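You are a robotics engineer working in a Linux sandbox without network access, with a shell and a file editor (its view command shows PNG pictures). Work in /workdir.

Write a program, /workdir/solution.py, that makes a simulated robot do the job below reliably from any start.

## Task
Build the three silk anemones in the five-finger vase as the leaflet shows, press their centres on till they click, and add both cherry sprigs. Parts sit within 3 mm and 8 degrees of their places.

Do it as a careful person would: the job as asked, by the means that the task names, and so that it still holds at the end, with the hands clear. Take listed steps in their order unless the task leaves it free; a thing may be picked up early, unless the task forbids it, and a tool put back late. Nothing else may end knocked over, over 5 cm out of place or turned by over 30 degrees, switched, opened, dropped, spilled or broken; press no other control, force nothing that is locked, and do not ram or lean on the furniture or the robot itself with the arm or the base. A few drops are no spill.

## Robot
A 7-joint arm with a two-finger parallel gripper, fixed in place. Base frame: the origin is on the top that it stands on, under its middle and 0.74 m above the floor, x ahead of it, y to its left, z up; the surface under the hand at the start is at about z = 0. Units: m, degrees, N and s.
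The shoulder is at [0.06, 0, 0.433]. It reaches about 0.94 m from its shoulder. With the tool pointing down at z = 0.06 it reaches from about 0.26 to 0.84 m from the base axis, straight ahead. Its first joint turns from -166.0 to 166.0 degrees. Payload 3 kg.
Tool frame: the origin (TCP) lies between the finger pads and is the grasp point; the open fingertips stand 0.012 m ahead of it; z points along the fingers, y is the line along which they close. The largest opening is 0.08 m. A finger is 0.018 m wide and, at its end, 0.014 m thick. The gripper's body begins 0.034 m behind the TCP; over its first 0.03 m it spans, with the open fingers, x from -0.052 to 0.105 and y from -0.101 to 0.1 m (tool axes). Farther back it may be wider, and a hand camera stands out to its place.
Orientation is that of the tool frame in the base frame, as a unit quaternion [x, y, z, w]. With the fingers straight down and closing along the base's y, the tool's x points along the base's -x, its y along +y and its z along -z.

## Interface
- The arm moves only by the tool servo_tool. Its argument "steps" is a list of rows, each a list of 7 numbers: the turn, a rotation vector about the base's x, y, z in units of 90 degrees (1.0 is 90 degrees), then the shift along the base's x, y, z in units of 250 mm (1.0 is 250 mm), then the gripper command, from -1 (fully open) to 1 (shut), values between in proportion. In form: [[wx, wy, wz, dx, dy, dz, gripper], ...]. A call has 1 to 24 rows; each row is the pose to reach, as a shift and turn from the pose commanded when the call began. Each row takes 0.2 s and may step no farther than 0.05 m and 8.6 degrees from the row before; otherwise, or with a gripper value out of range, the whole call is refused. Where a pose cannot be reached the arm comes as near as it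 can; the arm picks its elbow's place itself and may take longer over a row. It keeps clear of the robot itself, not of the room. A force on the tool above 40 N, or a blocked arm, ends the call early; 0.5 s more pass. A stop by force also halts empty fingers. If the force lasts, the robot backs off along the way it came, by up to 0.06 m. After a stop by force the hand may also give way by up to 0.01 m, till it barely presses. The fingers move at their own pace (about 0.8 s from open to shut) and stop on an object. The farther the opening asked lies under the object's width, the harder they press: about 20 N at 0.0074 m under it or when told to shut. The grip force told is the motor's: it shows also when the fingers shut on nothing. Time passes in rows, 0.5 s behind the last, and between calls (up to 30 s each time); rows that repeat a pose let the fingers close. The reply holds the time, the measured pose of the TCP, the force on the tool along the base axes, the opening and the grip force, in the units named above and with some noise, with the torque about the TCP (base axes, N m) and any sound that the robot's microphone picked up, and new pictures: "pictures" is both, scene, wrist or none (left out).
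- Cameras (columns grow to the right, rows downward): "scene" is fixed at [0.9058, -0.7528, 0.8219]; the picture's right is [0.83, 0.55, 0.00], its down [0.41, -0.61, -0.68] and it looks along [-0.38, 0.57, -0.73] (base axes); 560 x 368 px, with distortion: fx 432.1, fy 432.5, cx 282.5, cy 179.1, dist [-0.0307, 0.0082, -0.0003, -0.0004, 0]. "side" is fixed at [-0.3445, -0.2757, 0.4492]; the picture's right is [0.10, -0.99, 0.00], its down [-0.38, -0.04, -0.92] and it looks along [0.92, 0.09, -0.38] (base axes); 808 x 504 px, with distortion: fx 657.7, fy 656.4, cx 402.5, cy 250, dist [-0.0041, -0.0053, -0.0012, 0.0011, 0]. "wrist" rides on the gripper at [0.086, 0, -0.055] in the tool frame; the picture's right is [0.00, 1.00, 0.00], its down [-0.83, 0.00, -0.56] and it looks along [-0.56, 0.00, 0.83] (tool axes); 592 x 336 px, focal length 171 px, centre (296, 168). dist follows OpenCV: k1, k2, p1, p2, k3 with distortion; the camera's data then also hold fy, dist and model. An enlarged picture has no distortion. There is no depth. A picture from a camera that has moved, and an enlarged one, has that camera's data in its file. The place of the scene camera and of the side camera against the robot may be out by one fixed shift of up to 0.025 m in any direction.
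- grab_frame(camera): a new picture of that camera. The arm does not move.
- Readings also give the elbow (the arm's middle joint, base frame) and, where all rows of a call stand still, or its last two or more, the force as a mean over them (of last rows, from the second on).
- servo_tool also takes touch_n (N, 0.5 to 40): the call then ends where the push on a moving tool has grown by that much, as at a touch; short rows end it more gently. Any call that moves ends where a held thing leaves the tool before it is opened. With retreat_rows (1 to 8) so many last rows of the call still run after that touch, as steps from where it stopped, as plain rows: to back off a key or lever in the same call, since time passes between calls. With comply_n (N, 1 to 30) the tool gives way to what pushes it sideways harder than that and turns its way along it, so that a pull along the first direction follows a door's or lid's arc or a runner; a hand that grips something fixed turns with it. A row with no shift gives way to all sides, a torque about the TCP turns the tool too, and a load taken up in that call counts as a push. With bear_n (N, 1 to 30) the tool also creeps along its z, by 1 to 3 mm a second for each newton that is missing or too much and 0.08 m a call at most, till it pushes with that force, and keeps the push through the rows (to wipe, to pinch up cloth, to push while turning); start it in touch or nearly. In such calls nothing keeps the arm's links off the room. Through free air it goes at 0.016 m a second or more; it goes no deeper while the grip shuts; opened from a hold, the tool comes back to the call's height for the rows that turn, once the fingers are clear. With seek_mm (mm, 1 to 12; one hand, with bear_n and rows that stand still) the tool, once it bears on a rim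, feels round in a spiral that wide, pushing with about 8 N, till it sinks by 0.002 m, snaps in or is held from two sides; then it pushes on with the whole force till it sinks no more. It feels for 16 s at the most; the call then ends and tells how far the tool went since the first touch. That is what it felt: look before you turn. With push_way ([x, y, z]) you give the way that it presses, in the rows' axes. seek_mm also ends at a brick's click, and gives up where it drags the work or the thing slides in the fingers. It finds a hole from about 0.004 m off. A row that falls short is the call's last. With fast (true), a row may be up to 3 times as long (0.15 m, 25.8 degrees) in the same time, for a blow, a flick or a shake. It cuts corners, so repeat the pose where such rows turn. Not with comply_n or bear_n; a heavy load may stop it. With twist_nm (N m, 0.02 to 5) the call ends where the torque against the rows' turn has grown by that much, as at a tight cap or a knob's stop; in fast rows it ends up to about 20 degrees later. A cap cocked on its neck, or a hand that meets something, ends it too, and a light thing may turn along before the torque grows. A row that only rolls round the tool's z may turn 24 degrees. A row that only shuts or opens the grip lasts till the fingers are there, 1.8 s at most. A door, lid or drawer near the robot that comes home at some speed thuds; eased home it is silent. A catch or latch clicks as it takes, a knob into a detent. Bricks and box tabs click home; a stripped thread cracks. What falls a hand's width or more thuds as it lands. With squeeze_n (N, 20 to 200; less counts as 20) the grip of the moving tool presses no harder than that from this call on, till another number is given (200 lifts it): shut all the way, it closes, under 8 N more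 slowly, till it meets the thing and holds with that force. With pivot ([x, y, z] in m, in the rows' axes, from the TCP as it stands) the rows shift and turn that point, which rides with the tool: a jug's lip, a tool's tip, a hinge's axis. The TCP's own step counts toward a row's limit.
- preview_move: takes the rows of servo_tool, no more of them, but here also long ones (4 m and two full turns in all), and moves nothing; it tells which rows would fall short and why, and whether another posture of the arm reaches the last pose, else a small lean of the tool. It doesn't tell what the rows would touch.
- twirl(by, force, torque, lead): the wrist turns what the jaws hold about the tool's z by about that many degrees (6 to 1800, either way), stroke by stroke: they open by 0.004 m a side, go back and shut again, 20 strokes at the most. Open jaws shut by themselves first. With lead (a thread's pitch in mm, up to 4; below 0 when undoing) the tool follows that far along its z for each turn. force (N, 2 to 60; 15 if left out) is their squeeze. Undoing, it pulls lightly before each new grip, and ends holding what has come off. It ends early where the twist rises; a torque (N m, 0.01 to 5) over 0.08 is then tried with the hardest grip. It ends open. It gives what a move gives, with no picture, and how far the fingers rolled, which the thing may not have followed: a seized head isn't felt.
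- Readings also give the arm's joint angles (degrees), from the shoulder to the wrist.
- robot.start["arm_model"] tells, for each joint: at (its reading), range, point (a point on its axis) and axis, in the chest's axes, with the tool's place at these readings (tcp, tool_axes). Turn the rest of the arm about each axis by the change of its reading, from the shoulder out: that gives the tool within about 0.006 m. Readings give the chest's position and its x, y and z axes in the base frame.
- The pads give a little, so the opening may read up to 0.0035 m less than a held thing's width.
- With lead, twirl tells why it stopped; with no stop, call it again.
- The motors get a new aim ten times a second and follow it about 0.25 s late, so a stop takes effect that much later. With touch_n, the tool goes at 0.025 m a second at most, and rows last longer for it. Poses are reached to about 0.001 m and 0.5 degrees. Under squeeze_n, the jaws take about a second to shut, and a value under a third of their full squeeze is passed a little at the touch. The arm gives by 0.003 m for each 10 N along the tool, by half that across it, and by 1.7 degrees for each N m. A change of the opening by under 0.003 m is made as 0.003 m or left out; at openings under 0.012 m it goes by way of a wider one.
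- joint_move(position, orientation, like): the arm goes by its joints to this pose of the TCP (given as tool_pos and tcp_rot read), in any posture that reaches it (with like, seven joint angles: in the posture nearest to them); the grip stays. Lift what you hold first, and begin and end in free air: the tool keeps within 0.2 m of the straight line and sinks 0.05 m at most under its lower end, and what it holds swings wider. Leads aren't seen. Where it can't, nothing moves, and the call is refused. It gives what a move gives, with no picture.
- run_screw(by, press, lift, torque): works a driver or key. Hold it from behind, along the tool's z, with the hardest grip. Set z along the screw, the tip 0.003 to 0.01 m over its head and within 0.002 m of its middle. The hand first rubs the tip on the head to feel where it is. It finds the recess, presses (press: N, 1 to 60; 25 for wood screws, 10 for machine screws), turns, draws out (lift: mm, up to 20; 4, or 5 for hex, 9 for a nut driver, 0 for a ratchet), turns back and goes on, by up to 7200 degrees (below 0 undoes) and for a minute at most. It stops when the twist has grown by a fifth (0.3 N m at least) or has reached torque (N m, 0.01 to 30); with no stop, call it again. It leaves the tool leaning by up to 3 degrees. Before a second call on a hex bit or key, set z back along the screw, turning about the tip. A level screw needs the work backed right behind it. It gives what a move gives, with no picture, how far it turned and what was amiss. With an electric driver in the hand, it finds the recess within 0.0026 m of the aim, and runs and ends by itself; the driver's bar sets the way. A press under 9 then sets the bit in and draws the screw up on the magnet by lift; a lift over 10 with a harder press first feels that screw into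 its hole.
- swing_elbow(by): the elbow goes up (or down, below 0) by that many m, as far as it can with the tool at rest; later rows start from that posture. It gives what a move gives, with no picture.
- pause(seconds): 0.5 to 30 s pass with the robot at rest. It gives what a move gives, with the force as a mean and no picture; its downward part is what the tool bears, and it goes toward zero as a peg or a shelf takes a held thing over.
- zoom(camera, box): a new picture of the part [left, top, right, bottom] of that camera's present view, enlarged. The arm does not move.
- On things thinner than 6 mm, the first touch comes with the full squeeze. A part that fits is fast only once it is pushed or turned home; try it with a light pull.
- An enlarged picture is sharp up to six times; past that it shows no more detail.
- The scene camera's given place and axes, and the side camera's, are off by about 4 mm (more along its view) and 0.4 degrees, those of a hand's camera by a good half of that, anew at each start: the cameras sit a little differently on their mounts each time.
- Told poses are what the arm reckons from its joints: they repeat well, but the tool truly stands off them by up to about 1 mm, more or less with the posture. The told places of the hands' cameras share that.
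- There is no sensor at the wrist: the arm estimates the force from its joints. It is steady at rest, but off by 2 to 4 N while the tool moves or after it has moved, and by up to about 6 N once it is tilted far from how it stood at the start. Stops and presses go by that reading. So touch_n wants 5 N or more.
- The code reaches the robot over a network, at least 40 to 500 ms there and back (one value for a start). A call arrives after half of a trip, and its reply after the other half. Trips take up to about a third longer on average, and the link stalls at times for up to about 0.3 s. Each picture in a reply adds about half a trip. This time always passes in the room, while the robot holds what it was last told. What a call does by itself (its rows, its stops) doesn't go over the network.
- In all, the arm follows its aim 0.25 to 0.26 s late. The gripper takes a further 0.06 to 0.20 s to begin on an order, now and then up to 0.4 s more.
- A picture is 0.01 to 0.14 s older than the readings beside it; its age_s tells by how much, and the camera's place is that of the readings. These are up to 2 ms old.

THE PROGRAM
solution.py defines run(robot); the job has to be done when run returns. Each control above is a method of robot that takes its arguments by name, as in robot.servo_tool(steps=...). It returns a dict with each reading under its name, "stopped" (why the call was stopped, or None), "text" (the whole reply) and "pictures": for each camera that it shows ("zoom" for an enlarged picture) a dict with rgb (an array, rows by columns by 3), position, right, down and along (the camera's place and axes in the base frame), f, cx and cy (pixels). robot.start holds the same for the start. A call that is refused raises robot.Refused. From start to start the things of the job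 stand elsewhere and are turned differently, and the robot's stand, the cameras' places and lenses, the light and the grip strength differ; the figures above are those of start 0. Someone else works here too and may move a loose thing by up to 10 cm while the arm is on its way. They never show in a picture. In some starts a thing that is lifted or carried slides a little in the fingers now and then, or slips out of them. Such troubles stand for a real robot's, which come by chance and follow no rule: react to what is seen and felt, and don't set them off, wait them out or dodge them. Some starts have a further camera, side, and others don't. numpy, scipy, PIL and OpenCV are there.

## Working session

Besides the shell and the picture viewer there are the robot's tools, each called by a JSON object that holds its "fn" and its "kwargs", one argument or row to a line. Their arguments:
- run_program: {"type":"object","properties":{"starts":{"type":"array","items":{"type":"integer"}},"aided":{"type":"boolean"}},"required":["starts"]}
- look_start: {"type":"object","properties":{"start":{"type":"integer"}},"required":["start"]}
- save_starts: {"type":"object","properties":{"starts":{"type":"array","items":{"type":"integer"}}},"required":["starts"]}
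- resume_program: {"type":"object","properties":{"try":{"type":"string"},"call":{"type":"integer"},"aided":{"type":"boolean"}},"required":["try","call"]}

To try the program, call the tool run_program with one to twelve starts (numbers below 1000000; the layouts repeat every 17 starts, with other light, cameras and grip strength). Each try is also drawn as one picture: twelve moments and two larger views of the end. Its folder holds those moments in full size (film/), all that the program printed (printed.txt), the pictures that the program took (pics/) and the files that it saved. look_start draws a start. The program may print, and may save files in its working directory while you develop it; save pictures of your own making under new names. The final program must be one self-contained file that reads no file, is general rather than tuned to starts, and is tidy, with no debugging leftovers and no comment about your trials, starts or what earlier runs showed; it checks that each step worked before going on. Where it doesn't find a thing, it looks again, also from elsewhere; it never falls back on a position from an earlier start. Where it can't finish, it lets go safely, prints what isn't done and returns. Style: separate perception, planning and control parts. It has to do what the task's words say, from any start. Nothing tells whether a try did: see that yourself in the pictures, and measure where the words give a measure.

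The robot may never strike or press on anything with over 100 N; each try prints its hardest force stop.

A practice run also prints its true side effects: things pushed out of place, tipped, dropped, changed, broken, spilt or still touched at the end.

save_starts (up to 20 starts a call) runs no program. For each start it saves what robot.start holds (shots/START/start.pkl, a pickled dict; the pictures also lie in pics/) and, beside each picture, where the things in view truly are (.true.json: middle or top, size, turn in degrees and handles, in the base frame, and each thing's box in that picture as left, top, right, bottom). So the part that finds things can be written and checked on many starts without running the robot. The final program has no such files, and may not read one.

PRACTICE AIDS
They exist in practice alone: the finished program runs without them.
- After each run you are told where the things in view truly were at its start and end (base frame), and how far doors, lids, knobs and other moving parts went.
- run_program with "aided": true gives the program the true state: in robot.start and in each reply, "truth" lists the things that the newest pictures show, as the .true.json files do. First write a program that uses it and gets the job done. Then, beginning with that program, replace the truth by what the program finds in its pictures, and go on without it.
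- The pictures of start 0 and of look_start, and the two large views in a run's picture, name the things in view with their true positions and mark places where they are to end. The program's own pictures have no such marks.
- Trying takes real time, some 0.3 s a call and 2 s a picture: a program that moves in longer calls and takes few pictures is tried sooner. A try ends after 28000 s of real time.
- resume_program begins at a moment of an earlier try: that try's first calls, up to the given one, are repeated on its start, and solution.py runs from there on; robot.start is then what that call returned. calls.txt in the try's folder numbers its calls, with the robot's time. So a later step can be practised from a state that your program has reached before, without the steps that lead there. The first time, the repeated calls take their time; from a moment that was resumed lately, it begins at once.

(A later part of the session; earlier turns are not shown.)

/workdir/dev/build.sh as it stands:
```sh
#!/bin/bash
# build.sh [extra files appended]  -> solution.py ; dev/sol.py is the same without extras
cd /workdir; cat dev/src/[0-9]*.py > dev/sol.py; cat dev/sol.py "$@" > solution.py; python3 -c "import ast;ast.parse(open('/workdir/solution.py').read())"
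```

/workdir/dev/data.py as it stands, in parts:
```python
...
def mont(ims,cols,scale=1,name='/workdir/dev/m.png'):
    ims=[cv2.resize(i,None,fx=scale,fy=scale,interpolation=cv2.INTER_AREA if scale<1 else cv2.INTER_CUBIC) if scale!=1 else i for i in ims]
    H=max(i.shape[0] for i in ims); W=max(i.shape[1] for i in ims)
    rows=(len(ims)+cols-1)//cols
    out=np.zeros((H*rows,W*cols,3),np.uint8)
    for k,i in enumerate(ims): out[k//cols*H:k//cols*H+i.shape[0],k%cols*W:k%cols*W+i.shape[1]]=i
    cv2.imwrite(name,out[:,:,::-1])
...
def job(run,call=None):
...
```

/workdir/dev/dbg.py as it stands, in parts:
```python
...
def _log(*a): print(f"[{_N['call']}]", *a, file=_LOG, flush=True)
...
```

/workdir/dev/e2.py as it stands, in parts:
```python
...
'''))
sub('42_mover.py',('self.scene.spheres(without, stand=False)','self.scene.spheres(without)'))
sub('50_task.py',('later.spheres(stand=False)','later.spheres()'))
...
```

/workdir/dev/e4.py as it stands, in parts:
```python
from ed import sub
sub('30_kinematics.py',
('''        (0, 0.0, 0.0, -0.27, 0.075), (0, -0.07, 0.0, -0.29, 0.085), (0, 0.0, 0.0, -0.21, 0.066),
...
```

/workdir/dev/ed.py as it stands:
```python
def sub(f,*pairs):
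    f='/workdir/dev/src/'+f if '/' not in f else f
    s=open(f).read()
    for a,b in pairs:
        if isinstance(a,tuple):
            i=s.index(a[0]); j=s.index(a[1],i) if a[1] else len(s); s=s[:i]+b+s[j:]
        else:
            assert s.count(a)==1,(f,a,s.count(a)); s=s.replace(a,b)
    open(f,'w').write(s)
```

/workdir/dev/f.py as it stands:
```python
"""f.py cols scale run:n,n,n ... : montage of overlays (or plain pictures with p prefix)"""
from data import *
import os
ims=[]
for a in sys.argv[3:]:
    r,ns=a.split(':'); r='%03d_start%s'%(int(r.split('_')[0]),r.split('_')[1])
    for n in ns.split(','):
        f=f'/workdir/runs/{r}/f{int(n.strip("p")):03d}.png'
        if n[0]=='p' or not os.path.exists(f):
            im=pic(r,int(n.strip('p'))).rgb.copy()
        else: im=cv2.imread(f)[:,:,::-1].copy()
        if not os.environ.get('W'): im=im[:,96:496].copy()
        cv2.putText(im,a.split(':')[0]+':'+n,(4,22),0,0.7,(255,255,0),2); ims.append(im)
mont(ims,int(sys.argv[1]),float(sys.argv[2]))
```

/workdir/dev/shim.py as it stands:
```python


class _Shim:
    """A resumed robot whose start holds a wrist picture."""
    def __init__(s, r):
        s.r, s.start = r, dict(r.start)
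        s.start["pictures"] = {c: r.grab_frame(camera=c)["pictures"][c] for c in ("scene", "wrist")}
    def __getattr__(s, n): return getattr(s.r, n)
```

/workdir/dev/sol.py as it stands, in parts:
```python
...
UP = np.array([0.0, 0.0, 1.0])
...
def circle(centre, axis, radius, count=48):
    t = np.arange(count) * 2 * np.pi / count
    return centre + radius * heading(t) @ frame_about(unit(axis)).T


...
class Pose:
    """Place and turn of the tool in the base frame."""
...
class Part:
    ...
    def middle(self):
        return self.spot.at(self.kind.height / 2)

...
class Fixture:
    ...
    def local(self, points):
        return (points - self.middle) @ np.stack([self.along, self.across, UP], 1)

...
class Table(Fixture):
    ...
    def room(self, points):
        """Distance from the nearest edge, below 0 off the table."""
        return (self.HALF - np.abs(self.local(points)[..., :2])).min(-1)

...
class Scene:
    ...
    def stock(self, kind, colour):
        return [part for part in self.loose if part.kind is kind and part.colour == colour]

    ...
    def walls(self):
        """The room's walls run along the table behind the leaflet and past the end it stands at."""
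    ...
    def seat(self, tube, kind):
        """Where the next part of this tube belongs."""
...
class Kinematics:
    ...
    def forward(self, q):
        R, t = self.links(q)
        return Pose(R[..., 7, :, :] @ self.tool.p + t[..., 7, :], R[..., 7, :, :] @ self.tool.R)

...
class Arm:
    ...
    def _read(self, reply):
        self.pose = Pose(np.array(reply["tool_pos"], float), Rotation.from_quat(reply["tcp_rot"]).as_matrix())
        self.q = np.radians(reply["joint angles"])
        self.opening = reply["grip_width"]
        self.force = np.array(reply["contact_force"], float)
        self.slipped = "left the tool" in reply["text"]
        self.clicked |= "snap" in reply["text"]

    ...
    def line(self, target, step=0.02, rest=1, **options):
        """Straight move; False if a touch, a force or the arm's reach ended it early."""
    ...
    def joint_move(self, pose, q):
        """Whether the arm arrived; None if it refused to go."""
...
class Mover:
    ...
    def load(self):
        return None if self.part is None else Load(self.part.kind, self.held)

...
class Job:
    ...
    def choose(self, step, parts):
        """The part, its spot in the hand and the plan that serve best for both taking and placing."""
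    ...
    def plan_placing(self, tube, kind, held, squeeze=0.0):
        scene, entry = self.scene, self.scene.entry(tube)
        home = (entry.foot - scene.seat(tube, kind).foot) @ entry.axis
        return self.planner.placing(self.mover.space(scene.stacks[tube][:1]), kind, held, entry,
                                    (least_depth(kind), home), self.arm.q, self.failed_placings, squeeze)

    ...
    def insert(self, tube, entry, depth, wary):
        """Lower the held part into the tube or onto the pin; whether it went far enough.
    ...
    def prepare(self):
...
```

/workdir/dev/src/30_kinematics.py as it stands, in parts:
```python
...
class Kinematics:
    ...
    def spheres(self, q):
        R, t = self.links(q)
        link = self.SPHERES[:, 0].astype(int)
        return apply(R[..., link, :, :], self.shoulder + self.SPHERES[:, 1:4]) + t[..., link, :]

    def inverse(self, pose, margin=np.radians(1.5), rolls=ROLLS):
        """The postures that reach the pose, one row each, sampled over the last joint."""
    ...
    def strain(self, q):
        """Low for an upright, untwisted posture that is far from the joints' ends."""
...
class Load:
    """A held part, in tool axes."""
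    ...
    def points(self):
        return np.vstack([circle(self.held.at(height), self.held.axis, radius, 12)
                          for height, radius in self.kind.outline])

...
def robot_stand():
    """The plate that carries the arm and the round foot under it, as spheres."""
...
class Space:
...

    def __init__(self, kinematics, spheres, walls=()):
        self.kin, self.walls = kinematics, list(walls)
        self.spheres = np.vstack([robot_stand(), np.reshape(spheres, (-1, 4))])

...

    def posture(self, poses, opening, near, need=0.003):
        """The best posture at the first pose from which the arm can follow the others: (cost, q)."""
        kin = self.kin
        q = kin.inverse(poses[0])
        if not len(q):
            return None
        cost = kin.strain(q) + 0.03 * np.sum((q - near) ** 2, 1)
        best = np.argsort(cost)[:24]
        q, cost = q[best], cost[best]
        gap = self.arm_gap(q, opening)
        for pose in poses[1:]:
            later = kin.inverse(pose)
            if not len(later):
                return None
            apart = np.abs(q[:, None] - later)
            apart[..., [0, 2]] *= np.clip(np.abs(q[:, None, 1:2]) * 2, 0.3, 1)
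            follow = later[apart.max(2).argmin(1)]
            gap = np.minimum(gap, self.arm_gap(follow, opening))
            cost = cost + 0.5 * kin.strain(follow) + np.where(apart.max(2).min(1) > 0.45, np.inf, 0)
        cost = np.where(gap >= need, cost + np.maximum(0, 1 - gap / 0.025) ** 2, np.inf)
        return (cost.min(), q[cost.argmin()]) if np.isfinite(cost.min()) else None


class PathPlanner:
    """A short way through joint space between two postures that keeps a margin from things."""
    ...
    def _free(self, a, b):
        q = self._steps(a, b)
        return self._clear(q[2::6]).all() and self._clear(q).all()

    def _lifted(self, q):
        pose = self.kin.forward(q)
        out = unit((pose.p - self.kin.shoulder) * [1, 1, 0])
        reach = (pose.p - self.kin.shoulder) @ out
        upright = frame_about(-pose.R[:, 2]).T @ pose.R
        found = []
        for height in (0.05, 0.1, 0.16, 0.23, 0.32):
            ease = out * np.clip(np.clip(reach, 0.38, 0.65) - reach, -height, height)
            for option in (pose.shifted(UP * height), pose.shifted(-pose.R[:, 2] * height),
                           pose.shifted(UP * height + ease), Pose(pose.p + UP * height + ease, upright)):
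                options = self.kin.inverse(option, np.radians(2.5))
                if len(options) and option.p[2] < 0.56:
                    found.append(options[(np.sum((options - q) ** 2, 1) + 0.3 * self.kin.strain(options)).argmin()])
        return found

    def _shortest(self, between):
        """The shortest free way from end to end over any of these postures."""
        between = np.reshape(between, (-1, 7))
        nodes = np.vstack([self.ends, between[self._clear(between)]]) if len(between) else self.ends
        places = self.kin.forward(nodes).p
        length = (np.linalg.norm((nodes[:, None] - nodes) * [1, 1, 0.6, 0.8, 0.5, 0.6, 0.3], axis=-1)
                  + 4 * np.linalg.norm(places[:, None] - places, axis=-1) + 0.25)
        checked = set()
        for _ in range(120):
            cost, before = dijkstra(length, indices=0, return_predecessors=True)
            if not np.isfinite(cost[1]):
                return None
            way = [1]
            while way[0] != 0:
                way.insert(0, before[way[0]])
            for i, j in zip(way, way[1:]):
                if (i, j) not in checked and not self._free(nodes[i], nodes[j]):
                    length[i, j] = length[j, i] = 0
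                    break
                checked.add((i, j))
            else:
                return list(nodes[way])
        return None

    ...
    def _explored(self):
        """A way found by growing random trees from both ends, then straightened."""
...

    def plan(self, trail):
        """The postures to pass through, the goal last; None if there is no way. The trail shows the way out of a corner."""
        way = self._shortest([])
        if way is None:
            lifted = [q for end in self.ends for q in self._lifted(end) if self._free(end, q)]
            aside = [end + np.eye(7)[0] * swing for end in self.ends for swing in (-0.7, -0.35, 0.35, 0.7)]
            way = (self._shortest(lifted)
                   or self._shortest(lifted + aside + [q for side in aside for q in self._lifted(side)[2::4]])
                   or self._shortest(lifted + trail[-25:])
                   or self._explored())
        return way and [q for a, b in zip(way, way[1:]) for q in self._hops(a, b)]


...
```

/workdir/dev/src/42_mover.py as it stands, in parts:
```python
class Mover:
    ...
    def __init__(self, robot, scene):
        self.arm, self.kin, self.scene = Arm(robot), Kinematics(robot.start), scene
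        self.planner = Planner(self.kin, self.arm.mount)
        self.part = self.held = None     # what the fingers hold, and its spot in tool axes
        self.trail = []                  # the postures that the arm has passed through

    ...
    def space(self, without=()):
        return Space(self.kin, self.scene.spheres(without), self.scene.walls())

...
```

```bash
cd /workdir; grep -E "centre|DROP none" runs/054_*/log.txt | grep -v "look_again" | cut -c1-170 | head -60; grep "look_again ->" runs/054_*/log.txt | tail -1 | cut -c1-600; python3 - <<'E'
import pickle
st=pickle.load(open('runs/053_start106/state0024.pkl','rb'))
print([(p[2]*1000).round() for p in st['loose'] if p[0]=='centre'])
E
```

```text
[468] pick centre [277.55 -79.32   0.  ] pitch -0 cost 5.20 q [ -65.   33.   21.  157. -126.   14.   20.]
[488] find !! dark centre [0.39 0.14 0.  ]
[496] FALLEN centre None 0.3
[502] FALLEN centre (array([479.13, 156.18,   8.65]), array([-0.7 ,  0.71, -0.05])) 0.6
[502] DROP centre 0.04 0.08 tilt 13 along -9 side -1 dist 9 az -0.0
[502] pick centre [392.94 -97.09   0.  ] pitch -0 cost 0.14 q [-16.  30.  -4. 157. -15.  -8.  36.]
[512] set_down !! centre
[518] find !! dark centre [ 0.44 -0.1   0.01]
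[527] FALLEN centre (array([ 443.37, -100.99,   10.15]), array([0., 0., 1.])) 0.54
[527] pick centre [ 443.37 -100.99   -0.  ] pitch -0 cost 0.36 q [-22.  32.   0. 148. -34.   0. -48.]
[541] find !! dark centre [0.4  0.15 0.  ]
[550] FALLEN centre None 0.3
[555] FALLEN centre None 0.3
[562] FALLEN centre None 0.3
[581] FALLEN centre None 0.3
[592] FALLEN centre None 0.3
[609] FALLEN centre None 0.3
[633] FALLEN centre None 0.3
[641] FALLEN centre None 0.3
[641] DROP centre 0.11 0.08 tilt 15 LOST [0.4  0.15 0.  ]
[641] pick centre [ 130.94 -181.64    0.  ] pitch 10 cost 5.33 q [ -94.   33.   31.  171.   50.  -16. -204.]
[652] set_down !! centre
[657] find !! dark centre [ 0.44 -0.1   0.01]
[669] FALLEN centre None 0.3
[679] FALLEN centre None 0.3
[684] FALLEN centre (array([ 442.3 , -100.46,   10.15]), array([0., 0., 1.])) 0.42
[684] find !! dark centre [ 0.44 -0.1   0.01]
[695] FALLEN centre None 0.3
[702] FALLEN centre None 0.3
[709] FALLEN centre (array([131.27, 105.66,   8.48]), array([0.83, 0.56, 0.01])) 0.79
[709] pick centre [ 442.3  -100.46   -0.  ] pitch -0 cost 0.47 q [-22.  32.   0. 148. -36.   0. -36.]
[728] find !! dark centre [0.41 0.09 0.  ]
[738] FALLEN centre (array([396.88,  90.09,  10.15]), array([0., 0., 1.])) 0.66
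[738] DROP centre 0.2 0.08 tilt 2 along 2 side -0 dist 2 az 1.0
[738] pick centre [396.88  90.09  -0.  ] pitch -0 cost 1.33 q [ 15.  31.   9. 154.  45.  -7. 108.]
[749] set_down !! centre
[756] find !! dark centre [ 0.44 -0.1   0.01]
[765] FALLEN centre (array([ 444.15, -101.98,   10.15]), array([0., 0., 1.])) 0.52
[1218] pick centre [ 444.15 -101.98   -0.  ] pitch -0 cost 0.38 q [-22.  32.   0. 148. -34.   0. -68.]
[1235] find !! dark centre [0.4 0.1 0. ]
[1252] FALLEN centre None 0.3
[1258] FALLEN centre (array([359.6 ,  52.05,   8.49]), array([-0.65,  0.76,  0.  ])) 0.55
[1258] DROP centre 0.04 0.08 tilt 26 along 4 side 5 dist 7 az 0.0
[1258] DROP none centre
[1258] DROP none centre
[1258] DROP none centre
[1258] DROP none centre
[1258] DROP none centre
[1702] DROP none centre
[1702] DROP none centre
[1702] DROP none centre
[1702] DROP none centre
[1702] DROP none centre
[1702] DROP none centre
[628] look_again -> white small ring [ 637. -188.]; calyx [ 245. -126.]; blue large ring [ 886. -169.]; centre [ 131. -182.]; long stem [368.  14.]; short stem [280.  15.]; short stem [236.  16.]; sprig [412.  13.]; sprig [324.  15.]; calyx [384. 229.]; calyx [653.  20.]; white large ring [ 746. -170.]; red large ring [645. -80.]; red small ring [504. 259.]; blue small ring [654. 108.]; centre [486. 149.] ax [-0.7  0.7 -0. ]
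[array([393., -97.,   0.]), array([278., -79.,   0.]), array([ 131., -182.,    0.])]
```

View /workdir/runs/054_start106/film.png

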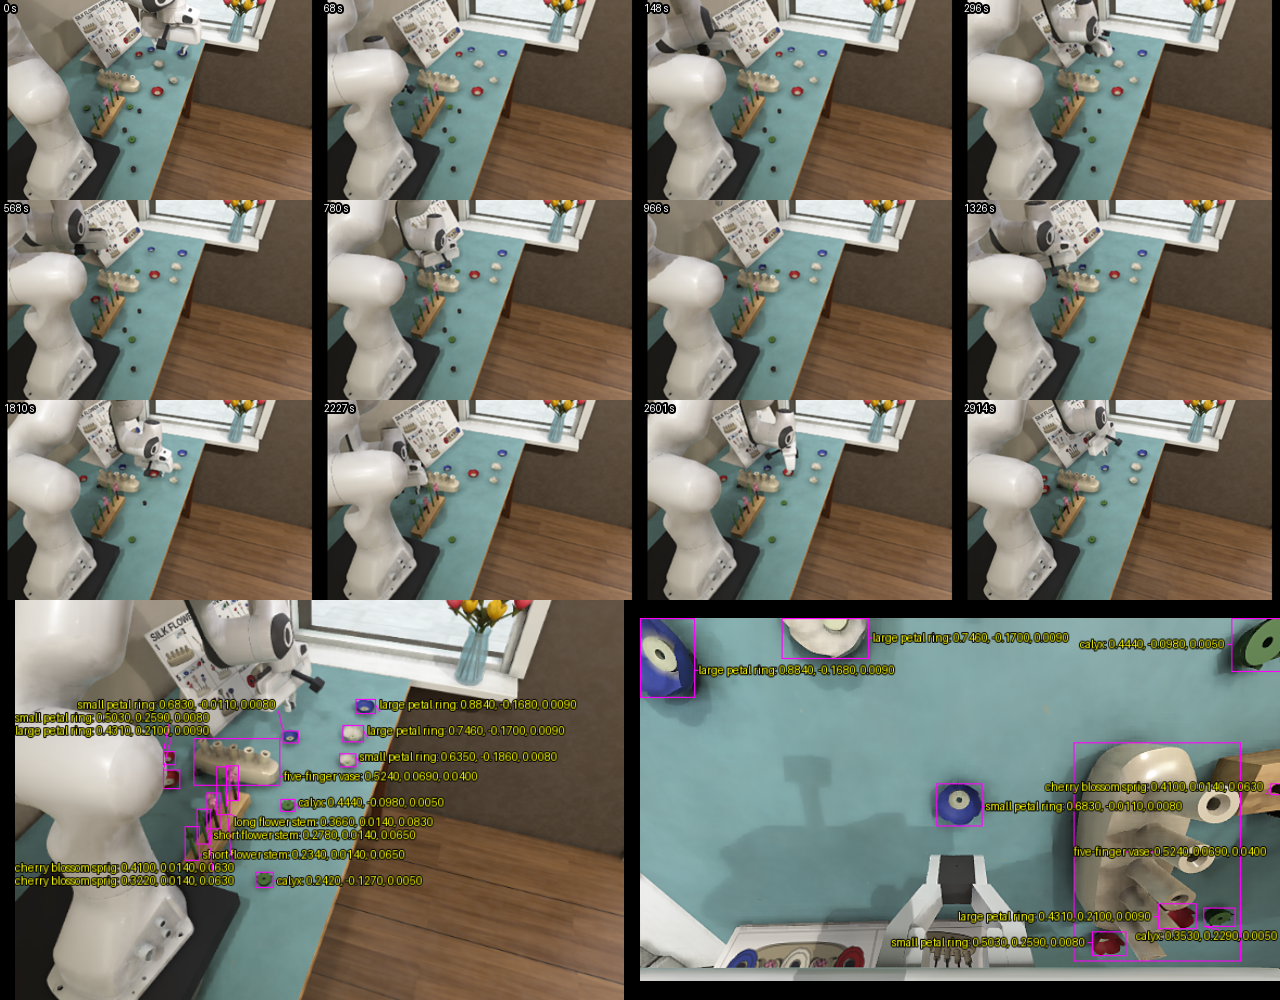

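```bash
cd /workdir/dev; cp exp.py exp_drop.py; cat > exp.py <<'E'

def _exp(robot):
    j = Job(_Shim(robot)); j.prepare(); arm, mover, sc = j.arm, j.mover, j.scene
    def go(q):
        t0 = robot.servo_tool(steps=[[0] * 6 + [-1]])['clock']; p = mover.kin.forward(q); p0 = arm.pose.p
        r = robot.joint_move(position=p.p.tolist(), orientation=Rotation.from_matrix(p.R).as_quat().tolist(), like=np.degrees(q).tolist()); arm._read(r)
        return round(np.linalg.norm(arm.pose.p - p0), 3), round(r['clock'] - t0, 2), round(np.linalg.norm(arm.pose.p - p.p) * 1e3, 1)
    q0 = np.radians([-20, 15, 0, 120, 0, 15, 0]); _log('T', go(q0), arm.pose.p)
    for d in (0.2, 2, 4, 6, 10, 15, 25, 45):
        _log('T', d, go(q0 - np.radians(d) * np.eye(7)[0]), go(q0))
    for d in (20, 60, 120):
        _log('T7', d, go(q0 - np.radians(d) * np.eye(7)[6]), go(q0))
_runjob = _exp
E
python3 mkres.py 053_start106 24 0 dev/exp.py
```

```text
(no output)
```

{"fn": "resume_program", "kwargs": {
  "try": "053_start106",
  "call": 24,
  "aided": true
}}

```text
start 106: the program ran to its end; ended at 110 s after 48 calls; force stops 0; side effects: none; picture: runs/055_start106/film.png
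truly, at the start (base frame, m): five-finger vase middle [0.524, 0.069, 0.04], turned -89.0 degrees; short flower stem middle [0.234, 0.014, 0.065], turned 0.0 degrees; calyx middle [0.334, 0.136, 0.005], turned -132.0 degrees; large petal ring middle [0.53, -0.134, 0.009], turned 62.0 degrees; small petal ring middle [0.797, 0.07, 0.008], turned -19.0 degrees; long flower stem middle [0.366, 0.014, 0.083], turned 0.0 degrees; calyx middle [0.401, -0.047, 0.005], turned 44.0 degrees; large petal ring middle [0.741, -0.072, 0.009], turned -73.0 degrees; small petal ring middle [0.635, -0.186, 0.008], turned -16.0 degrees; short flower stem middle [0.278, 0.014, 0.065], turned 0.0 degrees; calyx middle [0.242, -0.127, 0.005], turned 87.0 degrees; large petal ring middle [0.884, -0.168, 0.009], turned -155.0 degrees; small petal ring middle [0.866, 0.02, 0.008], turned -88.0 degrees; cherry blossom sprig middle [0.41, 0.014, 0.063], turned 0.0 degrees; cherry blossom sprig middle [0.322, 0.014, 0.063], turned 0.0 degrees; flower centre middle [0.391, -0.098, 0.01], turned 17.0 degrees
truly, at the end (base frame, m): five-finger vase middle [0.524, 0.069, 0.04], turned -89.0 degrees; short flower stem middle [0.234, 0.014, 0.065], turned 0.0 degrees; calyx middle [0.334, 0.136, 0.005], turned -132.0 degrees; large petal ring middle [0.53, -0.134, 0.009], turned 62.0 degrees; small petal ring middle [0.797, 0.07, 0.008], turned -19.0 degrees; long flower stem middle [0.366, 0.014, 0.083], turned 0.0 degrees; calyx middle [0.401, -0.047, 0.005], turned 44.0 degrees; large petal ring middle [0.741, -0.072, 0.009], turned -73.0 degrees; small petal ring middle [0.635, -0.186, 0.008], turned -16.0 degrees; short flower stem middle [0.278, 0.014, 0.065], turned 0.0 degrees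; calyx middle [0.242, -0.127, 0.005], turned 87.0 degrees; large petal ring middle [0.884, -0.168, 0.009], turned -155.0 degrees; small petal ring middle [0.866, 0.02, 0.008], turned -88.0 degrees; cherry blossom sprig middle [0.41, 0.014, 0.063], turned 0.0 degrees; cherry blossom sprig middle [0.322, 0.014, 0.063], turned 0.0 degrees; flower centre middle [0.391, -0.098, 0.01], turned 17.0 degrees
```

```bash
cd /workdir; cat runs/055_*/log.txt | sed 's/np.float64//g' | cut -c1-200
```

```text
[24]    ~ 3.01 times; it has an f, cx and cy of its own F [ 2.7  1.  -1.5]
[25] T ((0.397), 4.2, (0.9)) [ 0.69 -0.23  0.37]
[27] T 0.2 ((0.002), 1.0, (0.4)) ((0.003), 1.0, (0.3))
[29] T 2 ((0.023), 1.0, (0.6)) ((0.023), 1.0, (0.3))
[31] T 4 ((0.047), 1.0, (0.5)) ((0.047), 1.2, (0.4))
[33] T 6 ((0.071), 1.1, (0.6)) ((0.071), 1.2, (0.7))
[35] T 10 ((0.117), 1.4, (0.6)) ((0.117), 1.2, (0.5))
[37] T 15 ((0.175), 1.4, (0.4)) ((0.174), 2.2, (1.9))
[39] T 25 ((0.287), 2.5, (1.8)) ((0.29), 1.8, (0.9))
[41] T 45 ((0.513), 3.0, (1.3)) ((0.513), 2.4, (0.8))
[43] T7 20 ((0.001), 1.4, (0.2)) ((0.0), 1.4, (0.4))
[45] T7 60 ((0.0), 2.4, (0.5)) ((0.001), 2.3, (0.5))
[47] T7 120 ((0.001), 3.8, (0.5)) ((0.001), 3.8, (0.7))
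```

```bash
cd /workdir/dev; cat fake.py | cut -c1-200; cat mc.py | cut -c1-220; cat src/00_head.py; sed -n '65,113p' src/10_geometry.py
```

```text
"""Dry run of the start: kinematic fake robot that replays survey pictures."""
from data import *
import time
class Fake:
    class Refused(Exception): pass
    def __init__(s,i): s.start=start(i); s.o=dict(s.start); s.P=survey(i); s.k=0
    def joint_move(s,position,orientation,like):
        s.o=dict(s.o); s.o.update({'tool_pos':position,'tcp_rot':orientation,'joint angles':like}); return s.o
    def zoom(s,camera,box): s.k+=1; return {'pictures':{'zoom':s.P[(s.k-1)%6].data}}
def make(i):
    """A job whose scene comes from the stored survey, with the rack's things from the truth."""
    f=Fake(i); j=S.Job(f); P=f.P; s=j.scene; s.table=S.find_table(P); s.leaflet=S.find_leaflet(P,s.table); s.vase=S.find_vase(P,s.table); s.rack=S.find_rack(P,s.table,s.vase)
    K={'long flower stem':S.LONG_STEM,'short flower stem':S.SHORT_STEM,'cherry blossom sprig':S.SPRIG}
    s.loose=[S.Part(K[o['name']],'pink' if 'sprig' in o['name'] else 'green',S.Spot(np.array([*o['centre'][:2],0.006]),S.UP),0.018) for o in truth(i) if o['name'] in K]
    s.loose+=S.find_loose(P,s.table,s.screens()); return j
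if __name__=='__main__':
  for i in (map(int,sys.argv[1:]) if sys.argv[1:] else range(17)):
    j=make(i); s=j.scene; out=[]; t=time.time(); m=j.mover; j.lookout.overview()
    for st in S.STEPS:
        tube,kind=st.tube,st.kind; parts=s.stock(kind,st.colour); why=''
        part,held,plan=j.choose(st,parts)
        pl=plan and j.plan_placing(tube,kind,held)
        if pl:
            try:
                j.arm.opening=S.open_width(kind); m.travel(plan); s.loose.remove(part); m.part,m.held=part,held; j.arm.opening=np.mean(kind.widths); m.check_hold=lambda:0; m.travel(pl)
            except S.Trouble as e: why+='NOWAY'
            m.part=m.held=None; part.spot=s.seat(tube,kind); s.stacks[tube].append(part); pitch=round(S.pitch_of(held))
            if kind is S.CENTRE and not j.planner.pressing(m.space([s.stacks[tube][0],part]),S.Spot(part.spot.at(0.02),part.spot.axis),j.arm.q): why+='NOPRESS'
            if pitch or why or plan.cost+pl.cost>6: out.append(f"{kind.name[:2]}{tube}/{pitch}{why}({plan.cost:.0f},{pl.cost:.0f})")
        else:
            ok=[[(k,round(S.pitch_of(g.held))) for k,g in enumerate(ways(p)) if j.plan_grasp(p,g)] for p in parts for ways in (S.grasps_of,S.edge_grasps_of)]
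            out.append(f"{kind.name[:2]}{tube} FAIL {[p.spot.foot.round(3) for p in parts]} {ok}")
            if parts: part=parts[0]; s.loose.remove(part); part.spot=s.seat(tube,kind); s.stacks[tube].append(part)
    print(i,f"{time.time()-t:.0f}s",len(s.loose),' '.join(out),flush=True)
"""mc.py seed n : moved parts that can't be taken"""
import sys,glob,re,pickle,time,numpy as np
from data import *
from scipy.spatial.distance import cdist
S._log=lambda *a:None
RUNS=['023_start19','023_start23','023_start24','023_start27','023_start29','023_start30','023_start31','034_start17','034_start18','034_start25','034_start28','040_start20','040_start21','040_start22','040_start26','040
def case(run,call,place=None):
    j=job(run,call); step=next(s for s in S.STEPS if not j.placed(s)); st=j.scene.stock(step.kind,step.colour)
    part=st[0]
    if place is not None: part.spot=S.Spot(np.array([*place,0.]),S.UP)
    return j,step,part
def ways(j,step,part):
    if j.choose(step,[part])[2]: return 'direct'
    for name,f in (('shift',S.grasps_of),('edge',S.edge_grasps_of)):
        if any(j.plan_grasp(part,g) for g in f(part)): return name
    return 'NONE'
if __name__=='__main__':
    rnd=np.random.default_rng(int(sys.argv[1])); cnt={}; bad=[]
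    for k in range(int(sys.argv[2])):
        run=rnd.choice(RUNS); calls=[int(f[-8:-4]) for f in sorted(glob.glob(f'/workdir/runs/{run}/state*.pkl'))][3:15]
        call=int(rnd.choice(calls))
        try: j,step,part=case(run,call)
        except Exception as e: continue
        if part.sunk: continue
        sp=np.vstack([j.scene.spheres([part]),S.robot_stand()]); sp=sp[sp[:,2]-sp[:,3]<0.02]
        for _ in range(50):
            p=part.spot.foot+S.heading(rnd.uniform(0,6.28))*rnd.uniform(0.03,0.1)
            if (np.linalg.norm(sp[:,:2]-p[:2],axis=1)-sp[:,3]).min()>part.kind.radius+0.005 and j.scene.table.room(p)>0.05: break
        else: continue
        part.spot=S.Spot(p*[1,1,0],S.UP); w=ways(j,step,part); cnt[w]=cnt.get(w,0)+1
        if w=='NONE':
            bad.append((str(run),call,p[:2].round(4).tolist()))
            print(run,call,step,p[:2].round(3),'vase',j.scene.vase.local(p)[:2].round(3),'rack',j.scene.rack.local(p)[:2].round(3),'reach %.2f'%np.linalg.norm(p-j.mover.kin.shoulder),flush=True)
    print(cnt); pickle.dump(bad,open(f'bad{sys.argv[1]}.pkl','wb'))
"""Builds three silk anemones and two cherry sprigs in a five-finger vase."""
from dataclasses import dataclass, field, replace
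from functools import cached_property
from itertools import chain, product

import cv2
import numpy as np
from scipy import ndimage
from scipy.optimize import minimize
from scipy.sparse.csgraph import dijkstra
from scipy.spatial.distance import cdist
from scipy.spatial.transform import Rotation
@dataclass
class Pose:
    """Place and turn of the tool in the base frame."""
    p: np.ndarray
    R: np.ndarray

    def to_base(self, points):
        return self.p + np.asarray(points) @ self.R.T

    def to_tool(self, points):
        return (np.asarray(points) - self.p) @ self.R

    def shifted(self, shift):
        return Pose(self.p + shift, self.R)


@dataclass
class Spot:
    """A round part: the middle of its foot and the direction from there to its top."""
    foot: np.ndarray
    axis: np.ndarray

    def at(self, height):
        return self.foot + np.multiply.outer(height, self.axis)

    def in_tool(self, pose):
        return Spot(pose.to_tool(self.foot), self.axis @ pose.R)

    def in_base(self, pose):
        return Spot(pose.to_base(self.foot), pose.R @ self.axis)


@dataclass
class Grid:
    """Square cells over the table's plane; rows run along y and columns along x."""
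    low: np.ndarray
    high: np.ndarray
    cell: float

    def points(self, height=0.0):
        x, y = np.meshgrid(*(np.arange(a, b, self.cell) for a, b in zip(self.low, self.high)))
        return np.dstack([x, y, np.full_like(x, height)])

    def place(self, column_row):
        xy = self.low + np.asarray(column_row) * self.cell
        return np.concatenate([xy, np.zeros_like(xy[..., :1])], -1)

    def index(self, points):
        return (np.asarray(points)[..., :2] - self.low) / self.cell
```

```bash
cd /workdir/dev; python3 - <<'E'
import sys; sys.path.insert(0,'.')
from ed import sub
sub('00_head.py',("from scipy.spatial.distance","from scipy.spatial import cKDTree\nfrom scipy.spatial.distance"))
sub('30_kinematics.py',
("""    def __init__(self, kinematics, spheres, walls=()):
        self.kin, self.walls = kinematics, list(walls)
""","""    def __init__(self, kinematics, spheres, walls=(), table=None):
        self.kin, self.walls, self.table = kinematics, list(walls), table
"""),
("    def posture(self, poses,",'''    def hazard(self, points):
        """How likely a part that drops from each point is to go over the table's edge, or on or against a thing."""
        scatter = 0.025 + 0.2 * np.maximum(points[..., 2], 0)
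        apart = cKDTree(self.spheres[:, :2]).query(points[..., :2])[0]
        return np.exp(-np.maximum(self.table.room(points), 0) / scatter) + 0.25 * np.exp(-apart / scatter)

    def posture(self, poses,'''),
("""                options = self.kin.inverse(option, np.radians(2.5))
                if len(options) and option.p[2] < 0.56:
                    found.append(options[(np.sum((options - q) ** 2, 1) + 0.3 * self.kin.strain(options)).argmin()])
        return found
""","""                found += self._nearest(option, q) if option.p[2] < 0.56 else []
        return found

    def _lengths(self, nodes):
        places = self.kin.forward(nodes).p
        return (np.linalg.norm((nodes[:, None] - nodes) * [1, 1, 0.6, 0.8, 0.5, 0.6, 0.3], axis=-1)
                + 4 * np.linalg.norm(places[:, None] - places, axis=-1) + 0.25)
"""),
("    def _lifted(self, q):",'''    def _nearest(self, pose, q):
        """The posture at the pose that is most like this one, in a list; empty if there is none."""
        options = self.kin.inverse(pose, np.radians(2.5))
        return list(options[np.argsort(np.sum((options - q) ** 2, 1) + 0.3 * self.kin.strain(options))[:1]])

    def _lifted(self, q):'''),
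(("        places = self.kin.forward(nodes).p\n        length = (","        for _ in range(120):"),"        length, checked = self._lengths(nodes), set()\n"),
(("    def plan(self, trail):",None),'''    def _way(self, trail):
        """The postures to pass through; the trail shows the way out of a corner."""
        way = self._shortest([])
        if way is not None:
            return way
        lifted = [q for end in self.ends for q in self._lifted(end) if self._free(end, q)]
        aside = [end + np.eye(7)[0] * swing for end in self.ends for swing in (-0.7, -0.35, 0.35, 0.7)]
        return (self._shortest(lifted)
                or self._shortest(lifted + aside + [q for side in aside for q in self._lifted(side)[2::4]])
                or self._shortest(lifted + trail[-25:])
                or self._explored())

    def plan(self, trail):
        """The postures to go to one by one, the goal last; None if there is no way."""
        way = self._way(trail)
        return way and [q for a, b in zip(way, way[1:]) for q in self._hops(a, b)]


class CarryPlanner(PathPlanner):
    """A way on which a load comes to little harm if it drops: low, over free table and in short, slow hops."""

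    HOP = 0.04

    def _places(self, q):
        tool = self.kin.forward(q)
        return tool.p + tool.R @ self.load.held.foot

    def _lengths(self, nodes):
        places = self._places(np.linspace(nodes[:, None], nodes, 7))
        runs = np.linalg.norm(np.diff(places, axis=0), axis=-1)
        return super()._lengths(nodes) + 60 * np.sum(runs * self.space.hazard((places[1:] + places[:-1]) / 2), 0)

    def _sheltered(self):
        """Postures beside the straight way, most of them nearer to the table's middle, at the heights of its ends."""
        table, ends, found = self.space.table, self._places(self.ends), []
        for share in (0.05, 0.3, 0.55, 0.8):
            q, place = (pair[0] + share * (pair[1] - pair[0]) for pair in (self.ends, ends))
            R, inward = self.kin.forward(q).R, -np.sign(table.local(place)[1]) * table.across
            for aside, height in product((-0.07, 0.0, 0.07, 0.14), np.linspace(*ends[:, 2], 3)):
                target = place * [1, 1, 0] + inward * aside + UP * height
                found += self._nearest(Pose(target - R @ self.load.held.foot, R), q)
        return found

    def _way(self, trail):
        way = super()._way(trail)
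        if way is None or np.linalg.norm(np.subtract(*self._places(self.ends))) < 2 * self.HOP:
            return way
        return self._shortest(way[1:-1] + self._sheltered()) or way

    def _hops(self, a, b):
        run = np.linalg.norm(np.diff(self._places(np.linspace(a, b, 9)), axis=0), axis=1).sum()
        q = np.linspace(a, b, int(run / self.HOP) + 2)
        return [hop for a, b in zip(q, q[1:]) for hop in PathPlanner._hops(self, a, b)]


def find_way(space, opening, load, start, goal, trail):
    for margin in (0.022, 0.008):
        way = (CarryPlanner if load else PathPlanner)(space, opening, load, start, goal, margin).plan(trail)
        if way:
            return way
    return None
'''))
sub('42_mover.py',("self.scene.spheres(without), self.scene.walls())","self.scene.spheres(without), self.scene.walls(), self.scene.table)"))
E
./build.sh; cat > carry.py <<'E'
from data import *
import time,glob
S._log=lambda *a:None
ims=[]
for run in sys.argv[1:]:
    f=sorted(glob.glob(f'/workdir/runs/{run}/state*'))[0]; j=job(run,int(f[-8:-4])); s=j.scene; m=j.mover; t=s.table
    im=np.full((350,600,3),40,np.uint8); px=lambda p:tuple(int(x) for x in t.local(p)[:2]*[500,-500]+[300,175])
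    for sp in np.vstack([s.spheres(),S.robot_stand()])[::3]: cv2.circle(im,px(sp[:3]),max(1,int(sp[3]*500)),(90,90,90),-1)
    tot=np.zeros((2,4)); t0=time.time()
    for st in S.STEPS:
        part,held,plan=j.choose(st,s.stock(st.kind,st.colour)); pl=plan and j.plan_placing(st.tube,st.kind,held)
        if not pl: print('skip',st); continue
        s.loose.remove(part); sp=m.space(); load=S.Load(st.kind,held)
        for k,C in enumerate((S.PathPlanner,S.CarryPlanner)):
            t1=time.time(); way=None
            for margin in (0.022,0.008): way=way or C(sp,np.mean(st.kind.widths),load,plan.q,pl.q,margin).plan([])
            t1=time.time()-t1
            if not way: print('noway',st); continue
            way=[plan.q]+way; q=np.vstack([np.linspace(a,b,12) for a,b in zip(way,way[1:])]); T=m.kin.forward(q); P=T.p+T.R@held.foot
            run_=np.linalg.norm(np.diff(P,axis=0),axis=1); tot[k]+=[run_.sum(),(run_*np.exp(-np.maximum(t.room(P[1:]),0)/(0.025+0.2*P[1:,2]))).sum(),len(way)-1,t1]
            for a,b in zip(P,P[1:]): cv2.line(im,px(a),px(b),(255,60,60) if k==0 else (60,255,int(min(255,max(0,a[2]-0.04)*1800))),1)
        j.arm.q=pl.q; part.spot=s.seat(st.tube,st.kind); s.stacks[st.tube].append(part)
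    print(run,tot.round(2).tolist()); ims.append(im)
mont(ims,2)
E
python3 carry.py 053_start108 053_start103 040_start22 053_start100
```

```text
053_start108 [[8.1, 0.93, 39.0, 6.43], [7.45, 0.52, 211.0, 11.81]]
skip white large ring for tube 3
053_start103 [[6.54, 0.12, 37.0, 7.07], [5.74, 0.09, 163.0, 11.59]]
040_start22 [[9.45, 1.21, 45.0, 8.04], [8.1, 0.39, 228.0, 14.54]]
053_start100 [[7.24, 0.75, 38.0, 9.07], [6.75, 0.41, 191.0, 15.68]]
```

View /workdir/dev/m.png

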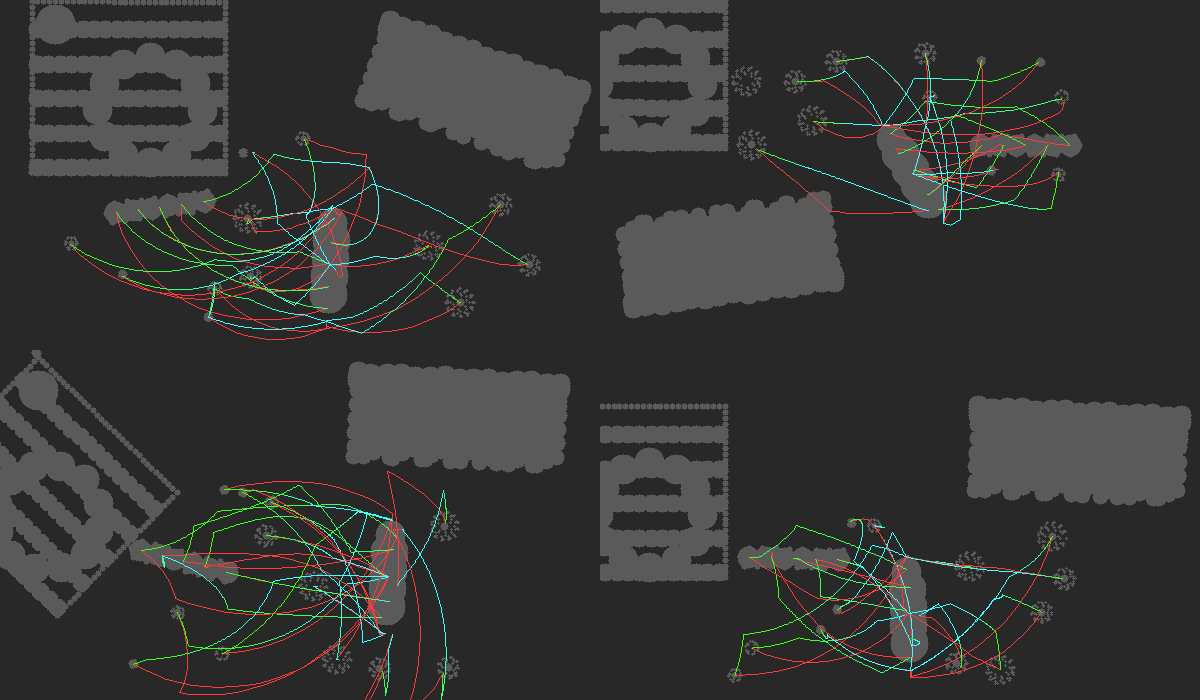

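```bash
cd /workdir/dev; python3 - <<'E'
import sys; sys.path.insert(0,'.')
from ed import sub
sub('30_kinematics.py',
(('        """Postures beside the straight way, most','    def _hops(self, a, b):\n        run'),'''        """Postures beside the straight way, most of them nearer to the table's middle."""
        table, ends, found = self.space.table, self._places(self.ends), []
        low, high = np.sort(ends[:, 2])
        for share in (0.0, 0.25, 0.5, 0.75, 1.0):
            q, place = (pair[0] + share * (pair[1] - pair[0]) for pair in (self.ends, ends))
            R, inward = self.kin.forward(q).R, -np.sign(table.local(place)[1]) * table.across
            for aside, height in product((-0.07, 0.0, 0.08, 0.16), (low, (low + high) / 2, high + 0.01, high + 0.1)):
                target = place * [1, 1, 0] + inward * aside + UP * height
                found += self._nearest(Pose(target - R @ self.load.held.foot, R), q)
        return found

    def _way(self, trail):
        way = super()._way(trail)
        if way is None or np.linalg.norm(np.subtract(*self._places(self.ends))) < 2 * self.HOP:
            return way
        return self._shortest(way[1:-1] + self._sheltered()) or way

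'''))
E
./build.sh; python3 carry.py 053_start108 053_start103 040_start22 053_start100
```

```text
053_start108 [[8.1, 0.93, 39.0, 6.99], [6.9, 0.36, 196.0, 14.38]]
skip white large ring for tube 3
053_start103 [[6.54, 0.12, 37.0, 7.61], [5.59, 0.08, 161.0, 14.54]]
040_start22 [[9.45, 1.21, 45.0, 8.57], [7.83, 0.42, 218.0, 17.17]]
053_start100 [[7.24, 0.75, 38.0, 8.84], [6.51, 0.38, 188.0, 17.18]]
```

View /workdir/dev/m.png

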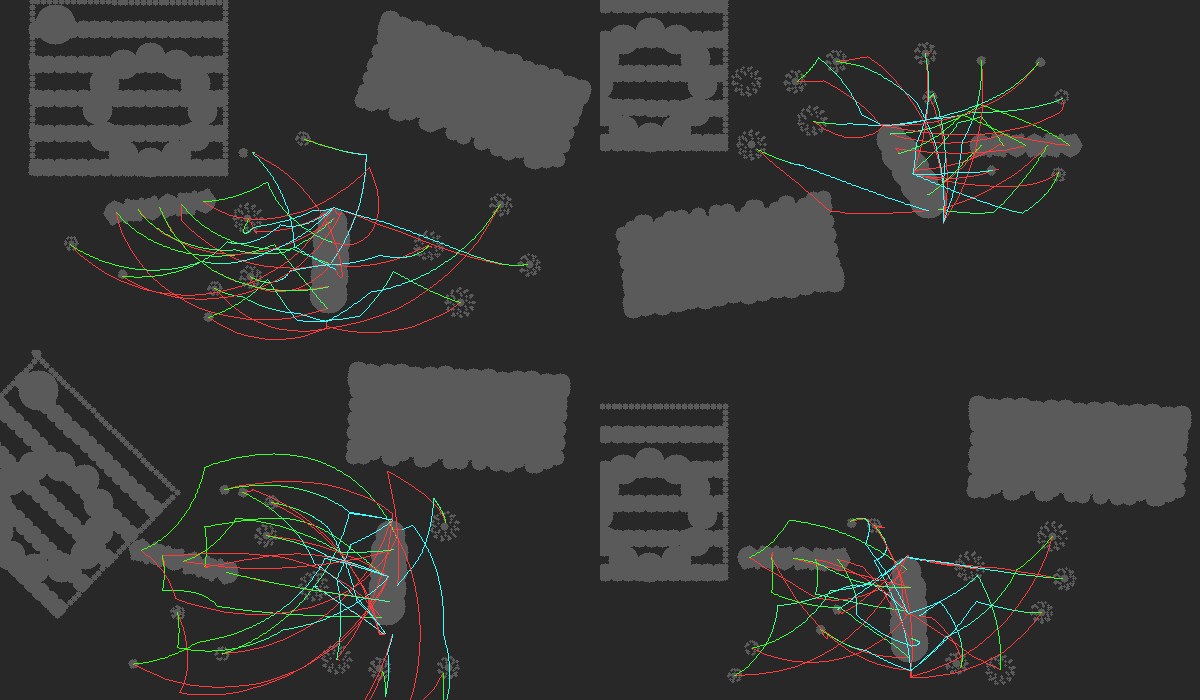

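```bash
cd /workdir/dev; sed -i 's|            for a,b in zip(P,P\[1:\]): cv2|            if k and t.room(P).min()<min(t.room(P[[0,-1]]).min()-0.015,0.08): print("  ",st,t.room(P[[0,-1]]).round(2),t.room(P).min().round(2),np.degrees(plan.q).round(),np.degrees(pl.q).round(),round(t1,1),len(c._shortest(c._sheltered()) or []),c._clear(np.array(c._sheltered())).sum())\n&|; s|way=way or C(sp,np.mean(st.kind.widths),load,plan.q,pl.q,margin).plan(\[\])|\n                if not way: c=C(sp,np.mean(st.kind.widths),load,plan.q,pl.q,margin); way=c.plan([])|' carry.py; python3 carry.py 053_start108 040_start22 053_start101 053_start104 053_start107 053_start98
```

```text
053_start108 [[8.1, 0.93, 39.0, 7.14], [6.9, 0.36, 196.0, 14.64]]
   red small ring for tube 1 [0.06 0.13] 0.01 [19. 67.  0. 65.  7. 67. 16.] [ 24.  54.   2.  66.   7.  84. -20.] 1.1 4 40
   blue small ring for tube 5 [0.05 0.34] -0.02 [13. 78. 10. 53. 42. 47. 76.] [41. 57.  1. 61. 11. 92. 44.] 1.1 5 37
040_start22 [[9.45, 1.21, 45.0, 7.89], [7.83, 0.42, 218.0, 15.89]]
   centre for tube 3 [0.1  0.19] 0.08 [ -11.   35.   18.  136.    9.   24. -144.] [ 25.   4.   4. 153.   3.   3.  -4.] 0.8 4 47
053_start101 [[6.86, 0.74, 45.0, 7.43], [6.35, 0.34, 184.0, 14.8]]
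053_start104 [[7.19, 1.34, 39.0, 7.28], [6.43, 0.52, 184.0, 14.02]]
   red small ring for tube 1 [0.06 0.14] 0.01 [19. 67.  1. 65.  7. 68. 16.] [ 24.  54.   2.  65.   7.  84. -20.] 1.1 4 40
   blue small ring for tube 5 [0.06 0.34] -0.01 [13. 78. 10. 53. 41. 47. 76.] [41. 57.  2. 61. 11. 91. 44.] 1.2 5 38
053_start107 [[9.44, 1.17, 45.0, 7.9], [7.85, 0.4, 218.0, 15.9]]
053_start98 [[7.63, 0.46, 38.0, 10.19], [6.56, 0.22, 183.0, 17.27]]
```

```bash
cd /workdir; awk -v a=470 -v b=600 -F'[][]' '$2>=a && $2<=b' runs/053_start99/log.txt | grep -v fit_fallen | cut -c1-170 | head -50
```

```text
[475]   fit fit_part<fit_at [127] sup 0.83 vis 0.93 [ 0.45 -4.3  -0.  ] [0.36 0.31 0.  ]
[478]   fit fit_part<fit_at [128] sup 0.83 vis 1.03 [ 0.33 -0.49 -0.01] [0.21 0.68 0.  ]
[481] pick -> w 17.4 held [ 38.13   0.19 106.61] [-0.34 -0.   -0.94]
[486]   fit fit_part<fit_held_rod [129] sup 0.00 vis 0.00 [1.28 0.21 1.13] [-0.08  1.49  0.  ]
[486] !! held not seen
[492]   fit fit_part<fit_held_rod [130] sup 0.00 vis 0.00 [2.5  1.46 2.06] [-0.06  1.65  0.  ]
[492] !! held not seen
[498]   fit fit_part<fit_held_rod [131] sup 0.00 vis 0.00 [ 2.01 -0.17  1.68] [0.24 2.04 0.  ]
[498] !! held not seen
[503]   fit fit_part<fit_held_rod [132] sup 0.00 vis 0.00 [3.   0.89 2.6 ] [-0.11  2.04  0.  ]
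[503] !! held not seen
[508]   fit fit_part<fit_held_rod [133] sup 0.00 vis 0.00 [1.46 0.21 1.25] [-0.07  1.61  0.  ]
[508] !! held not seen
[513]   fit fit_part<fit_held_rod [134] sup 0.00 vis 0.00 [ 1.25 -3.11  0.93] [0.88 1.29 0.  ]
[513] !! held not seen
[513] !! place Trouble the sprig doesn't go on
[513] set_down !! sprig
[517]    ~ heard: thud F [-0.5  2.   1.8]
[519] find !! pink sprig [ 0.56 -0.26  0.03]
[526] examine [ 588.49 -261.52    0.  ]
[531] FALLEN sprig (array([ 551.61, -262.41,    5.7 ]), array([ 1.  ,  0.02, -0.04])) 0.79
[531] find -> True
[531] pick sprig [ 494.65 -263.31    7.75] pitch 47 cost 2.48 q [-21.  73.   1.  56. -16.  93. -16.]
[534]   fit fit_part<fit_at [140] sup 0.74 vis 1.30 [-0.52 -0.62  0.02] [ 0.    0.   -0.28]
[537]   fit fit_part<fit_at [141] sup 0.82 vis 1.30 [-0.07 -0.35  0.03] [ 0.    0.   -0.03]
[543] pick -> w 16.8 held [61.38 -1.69 72.51] [-0.73 -0.   -0.68]
[543] set_down !! sprig
[548] find !! pink sprig [ 0.57 -0.26  0.01]
[555] examine [ 609.49 -258.36    0.  ]
[560] FALLEN sprig (array([ 572.28, -259.77,    6.38]), array([ 1.  ,  0.03, -0.02])) 0.81
[560] find -> True
[560] pick sprig [ 515.31 -261.2     7.77] pitch 61 cost 4.08 q [-22.  61.   0.  77. -12.  70. -16.]
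[563]   fit fit_part<fit_at [147] sup 0.82 vis 1.30 [-0.31 -0.67 -0.01] [0.   0.   0.03]
[566]   fit fit_part<fit_at [148] sup 0.66 vis 1.30 [0.04 0.02 0.02] [0.   0.   0.17]
[572] pick -> w 16.8 held [76.53 -0.83 53.14] [-0.88 -0.   -0.48]
[572] set_down !! sprig
[577] find !! pink sprig [ 0.58 -0.24  0.01]
[584] examine [ 612.19 -257.93    0.  ]
[589] FALLEN sprig (array([ 583.17, -238.18,   10.51]), array([ 0.8 , -0.6 ,  0.02])) 0.76
[589] find -> True
[589] pick sprig [ 537.47 -204.13    9.62] pitch 59 cost 6.07 q [-28.  64.   2.  71.   3.  74.   8.]
[592]   fit fit_part<fit_at [154] sup 0.71 vis 1.30 [ 0.37  0.11 -0.01] [0.   0.   0.15]
[595]   fit fit_part<fit_at [155] sup 0.73 vis 1.30 [ 0.15 -0.24 -0.02] [0.   0.   0.02]
[598] pick -> w 16.8 held [79.   -0.49 53.7 ] [-0.86  0.   -0.51]
[598] set_down !! sprig
```

```bash
cd /workdir/dev; W=1 python3 f.py 2 0.9 53_99:128,129,130,134,141,148
```

```text
(no output)
```

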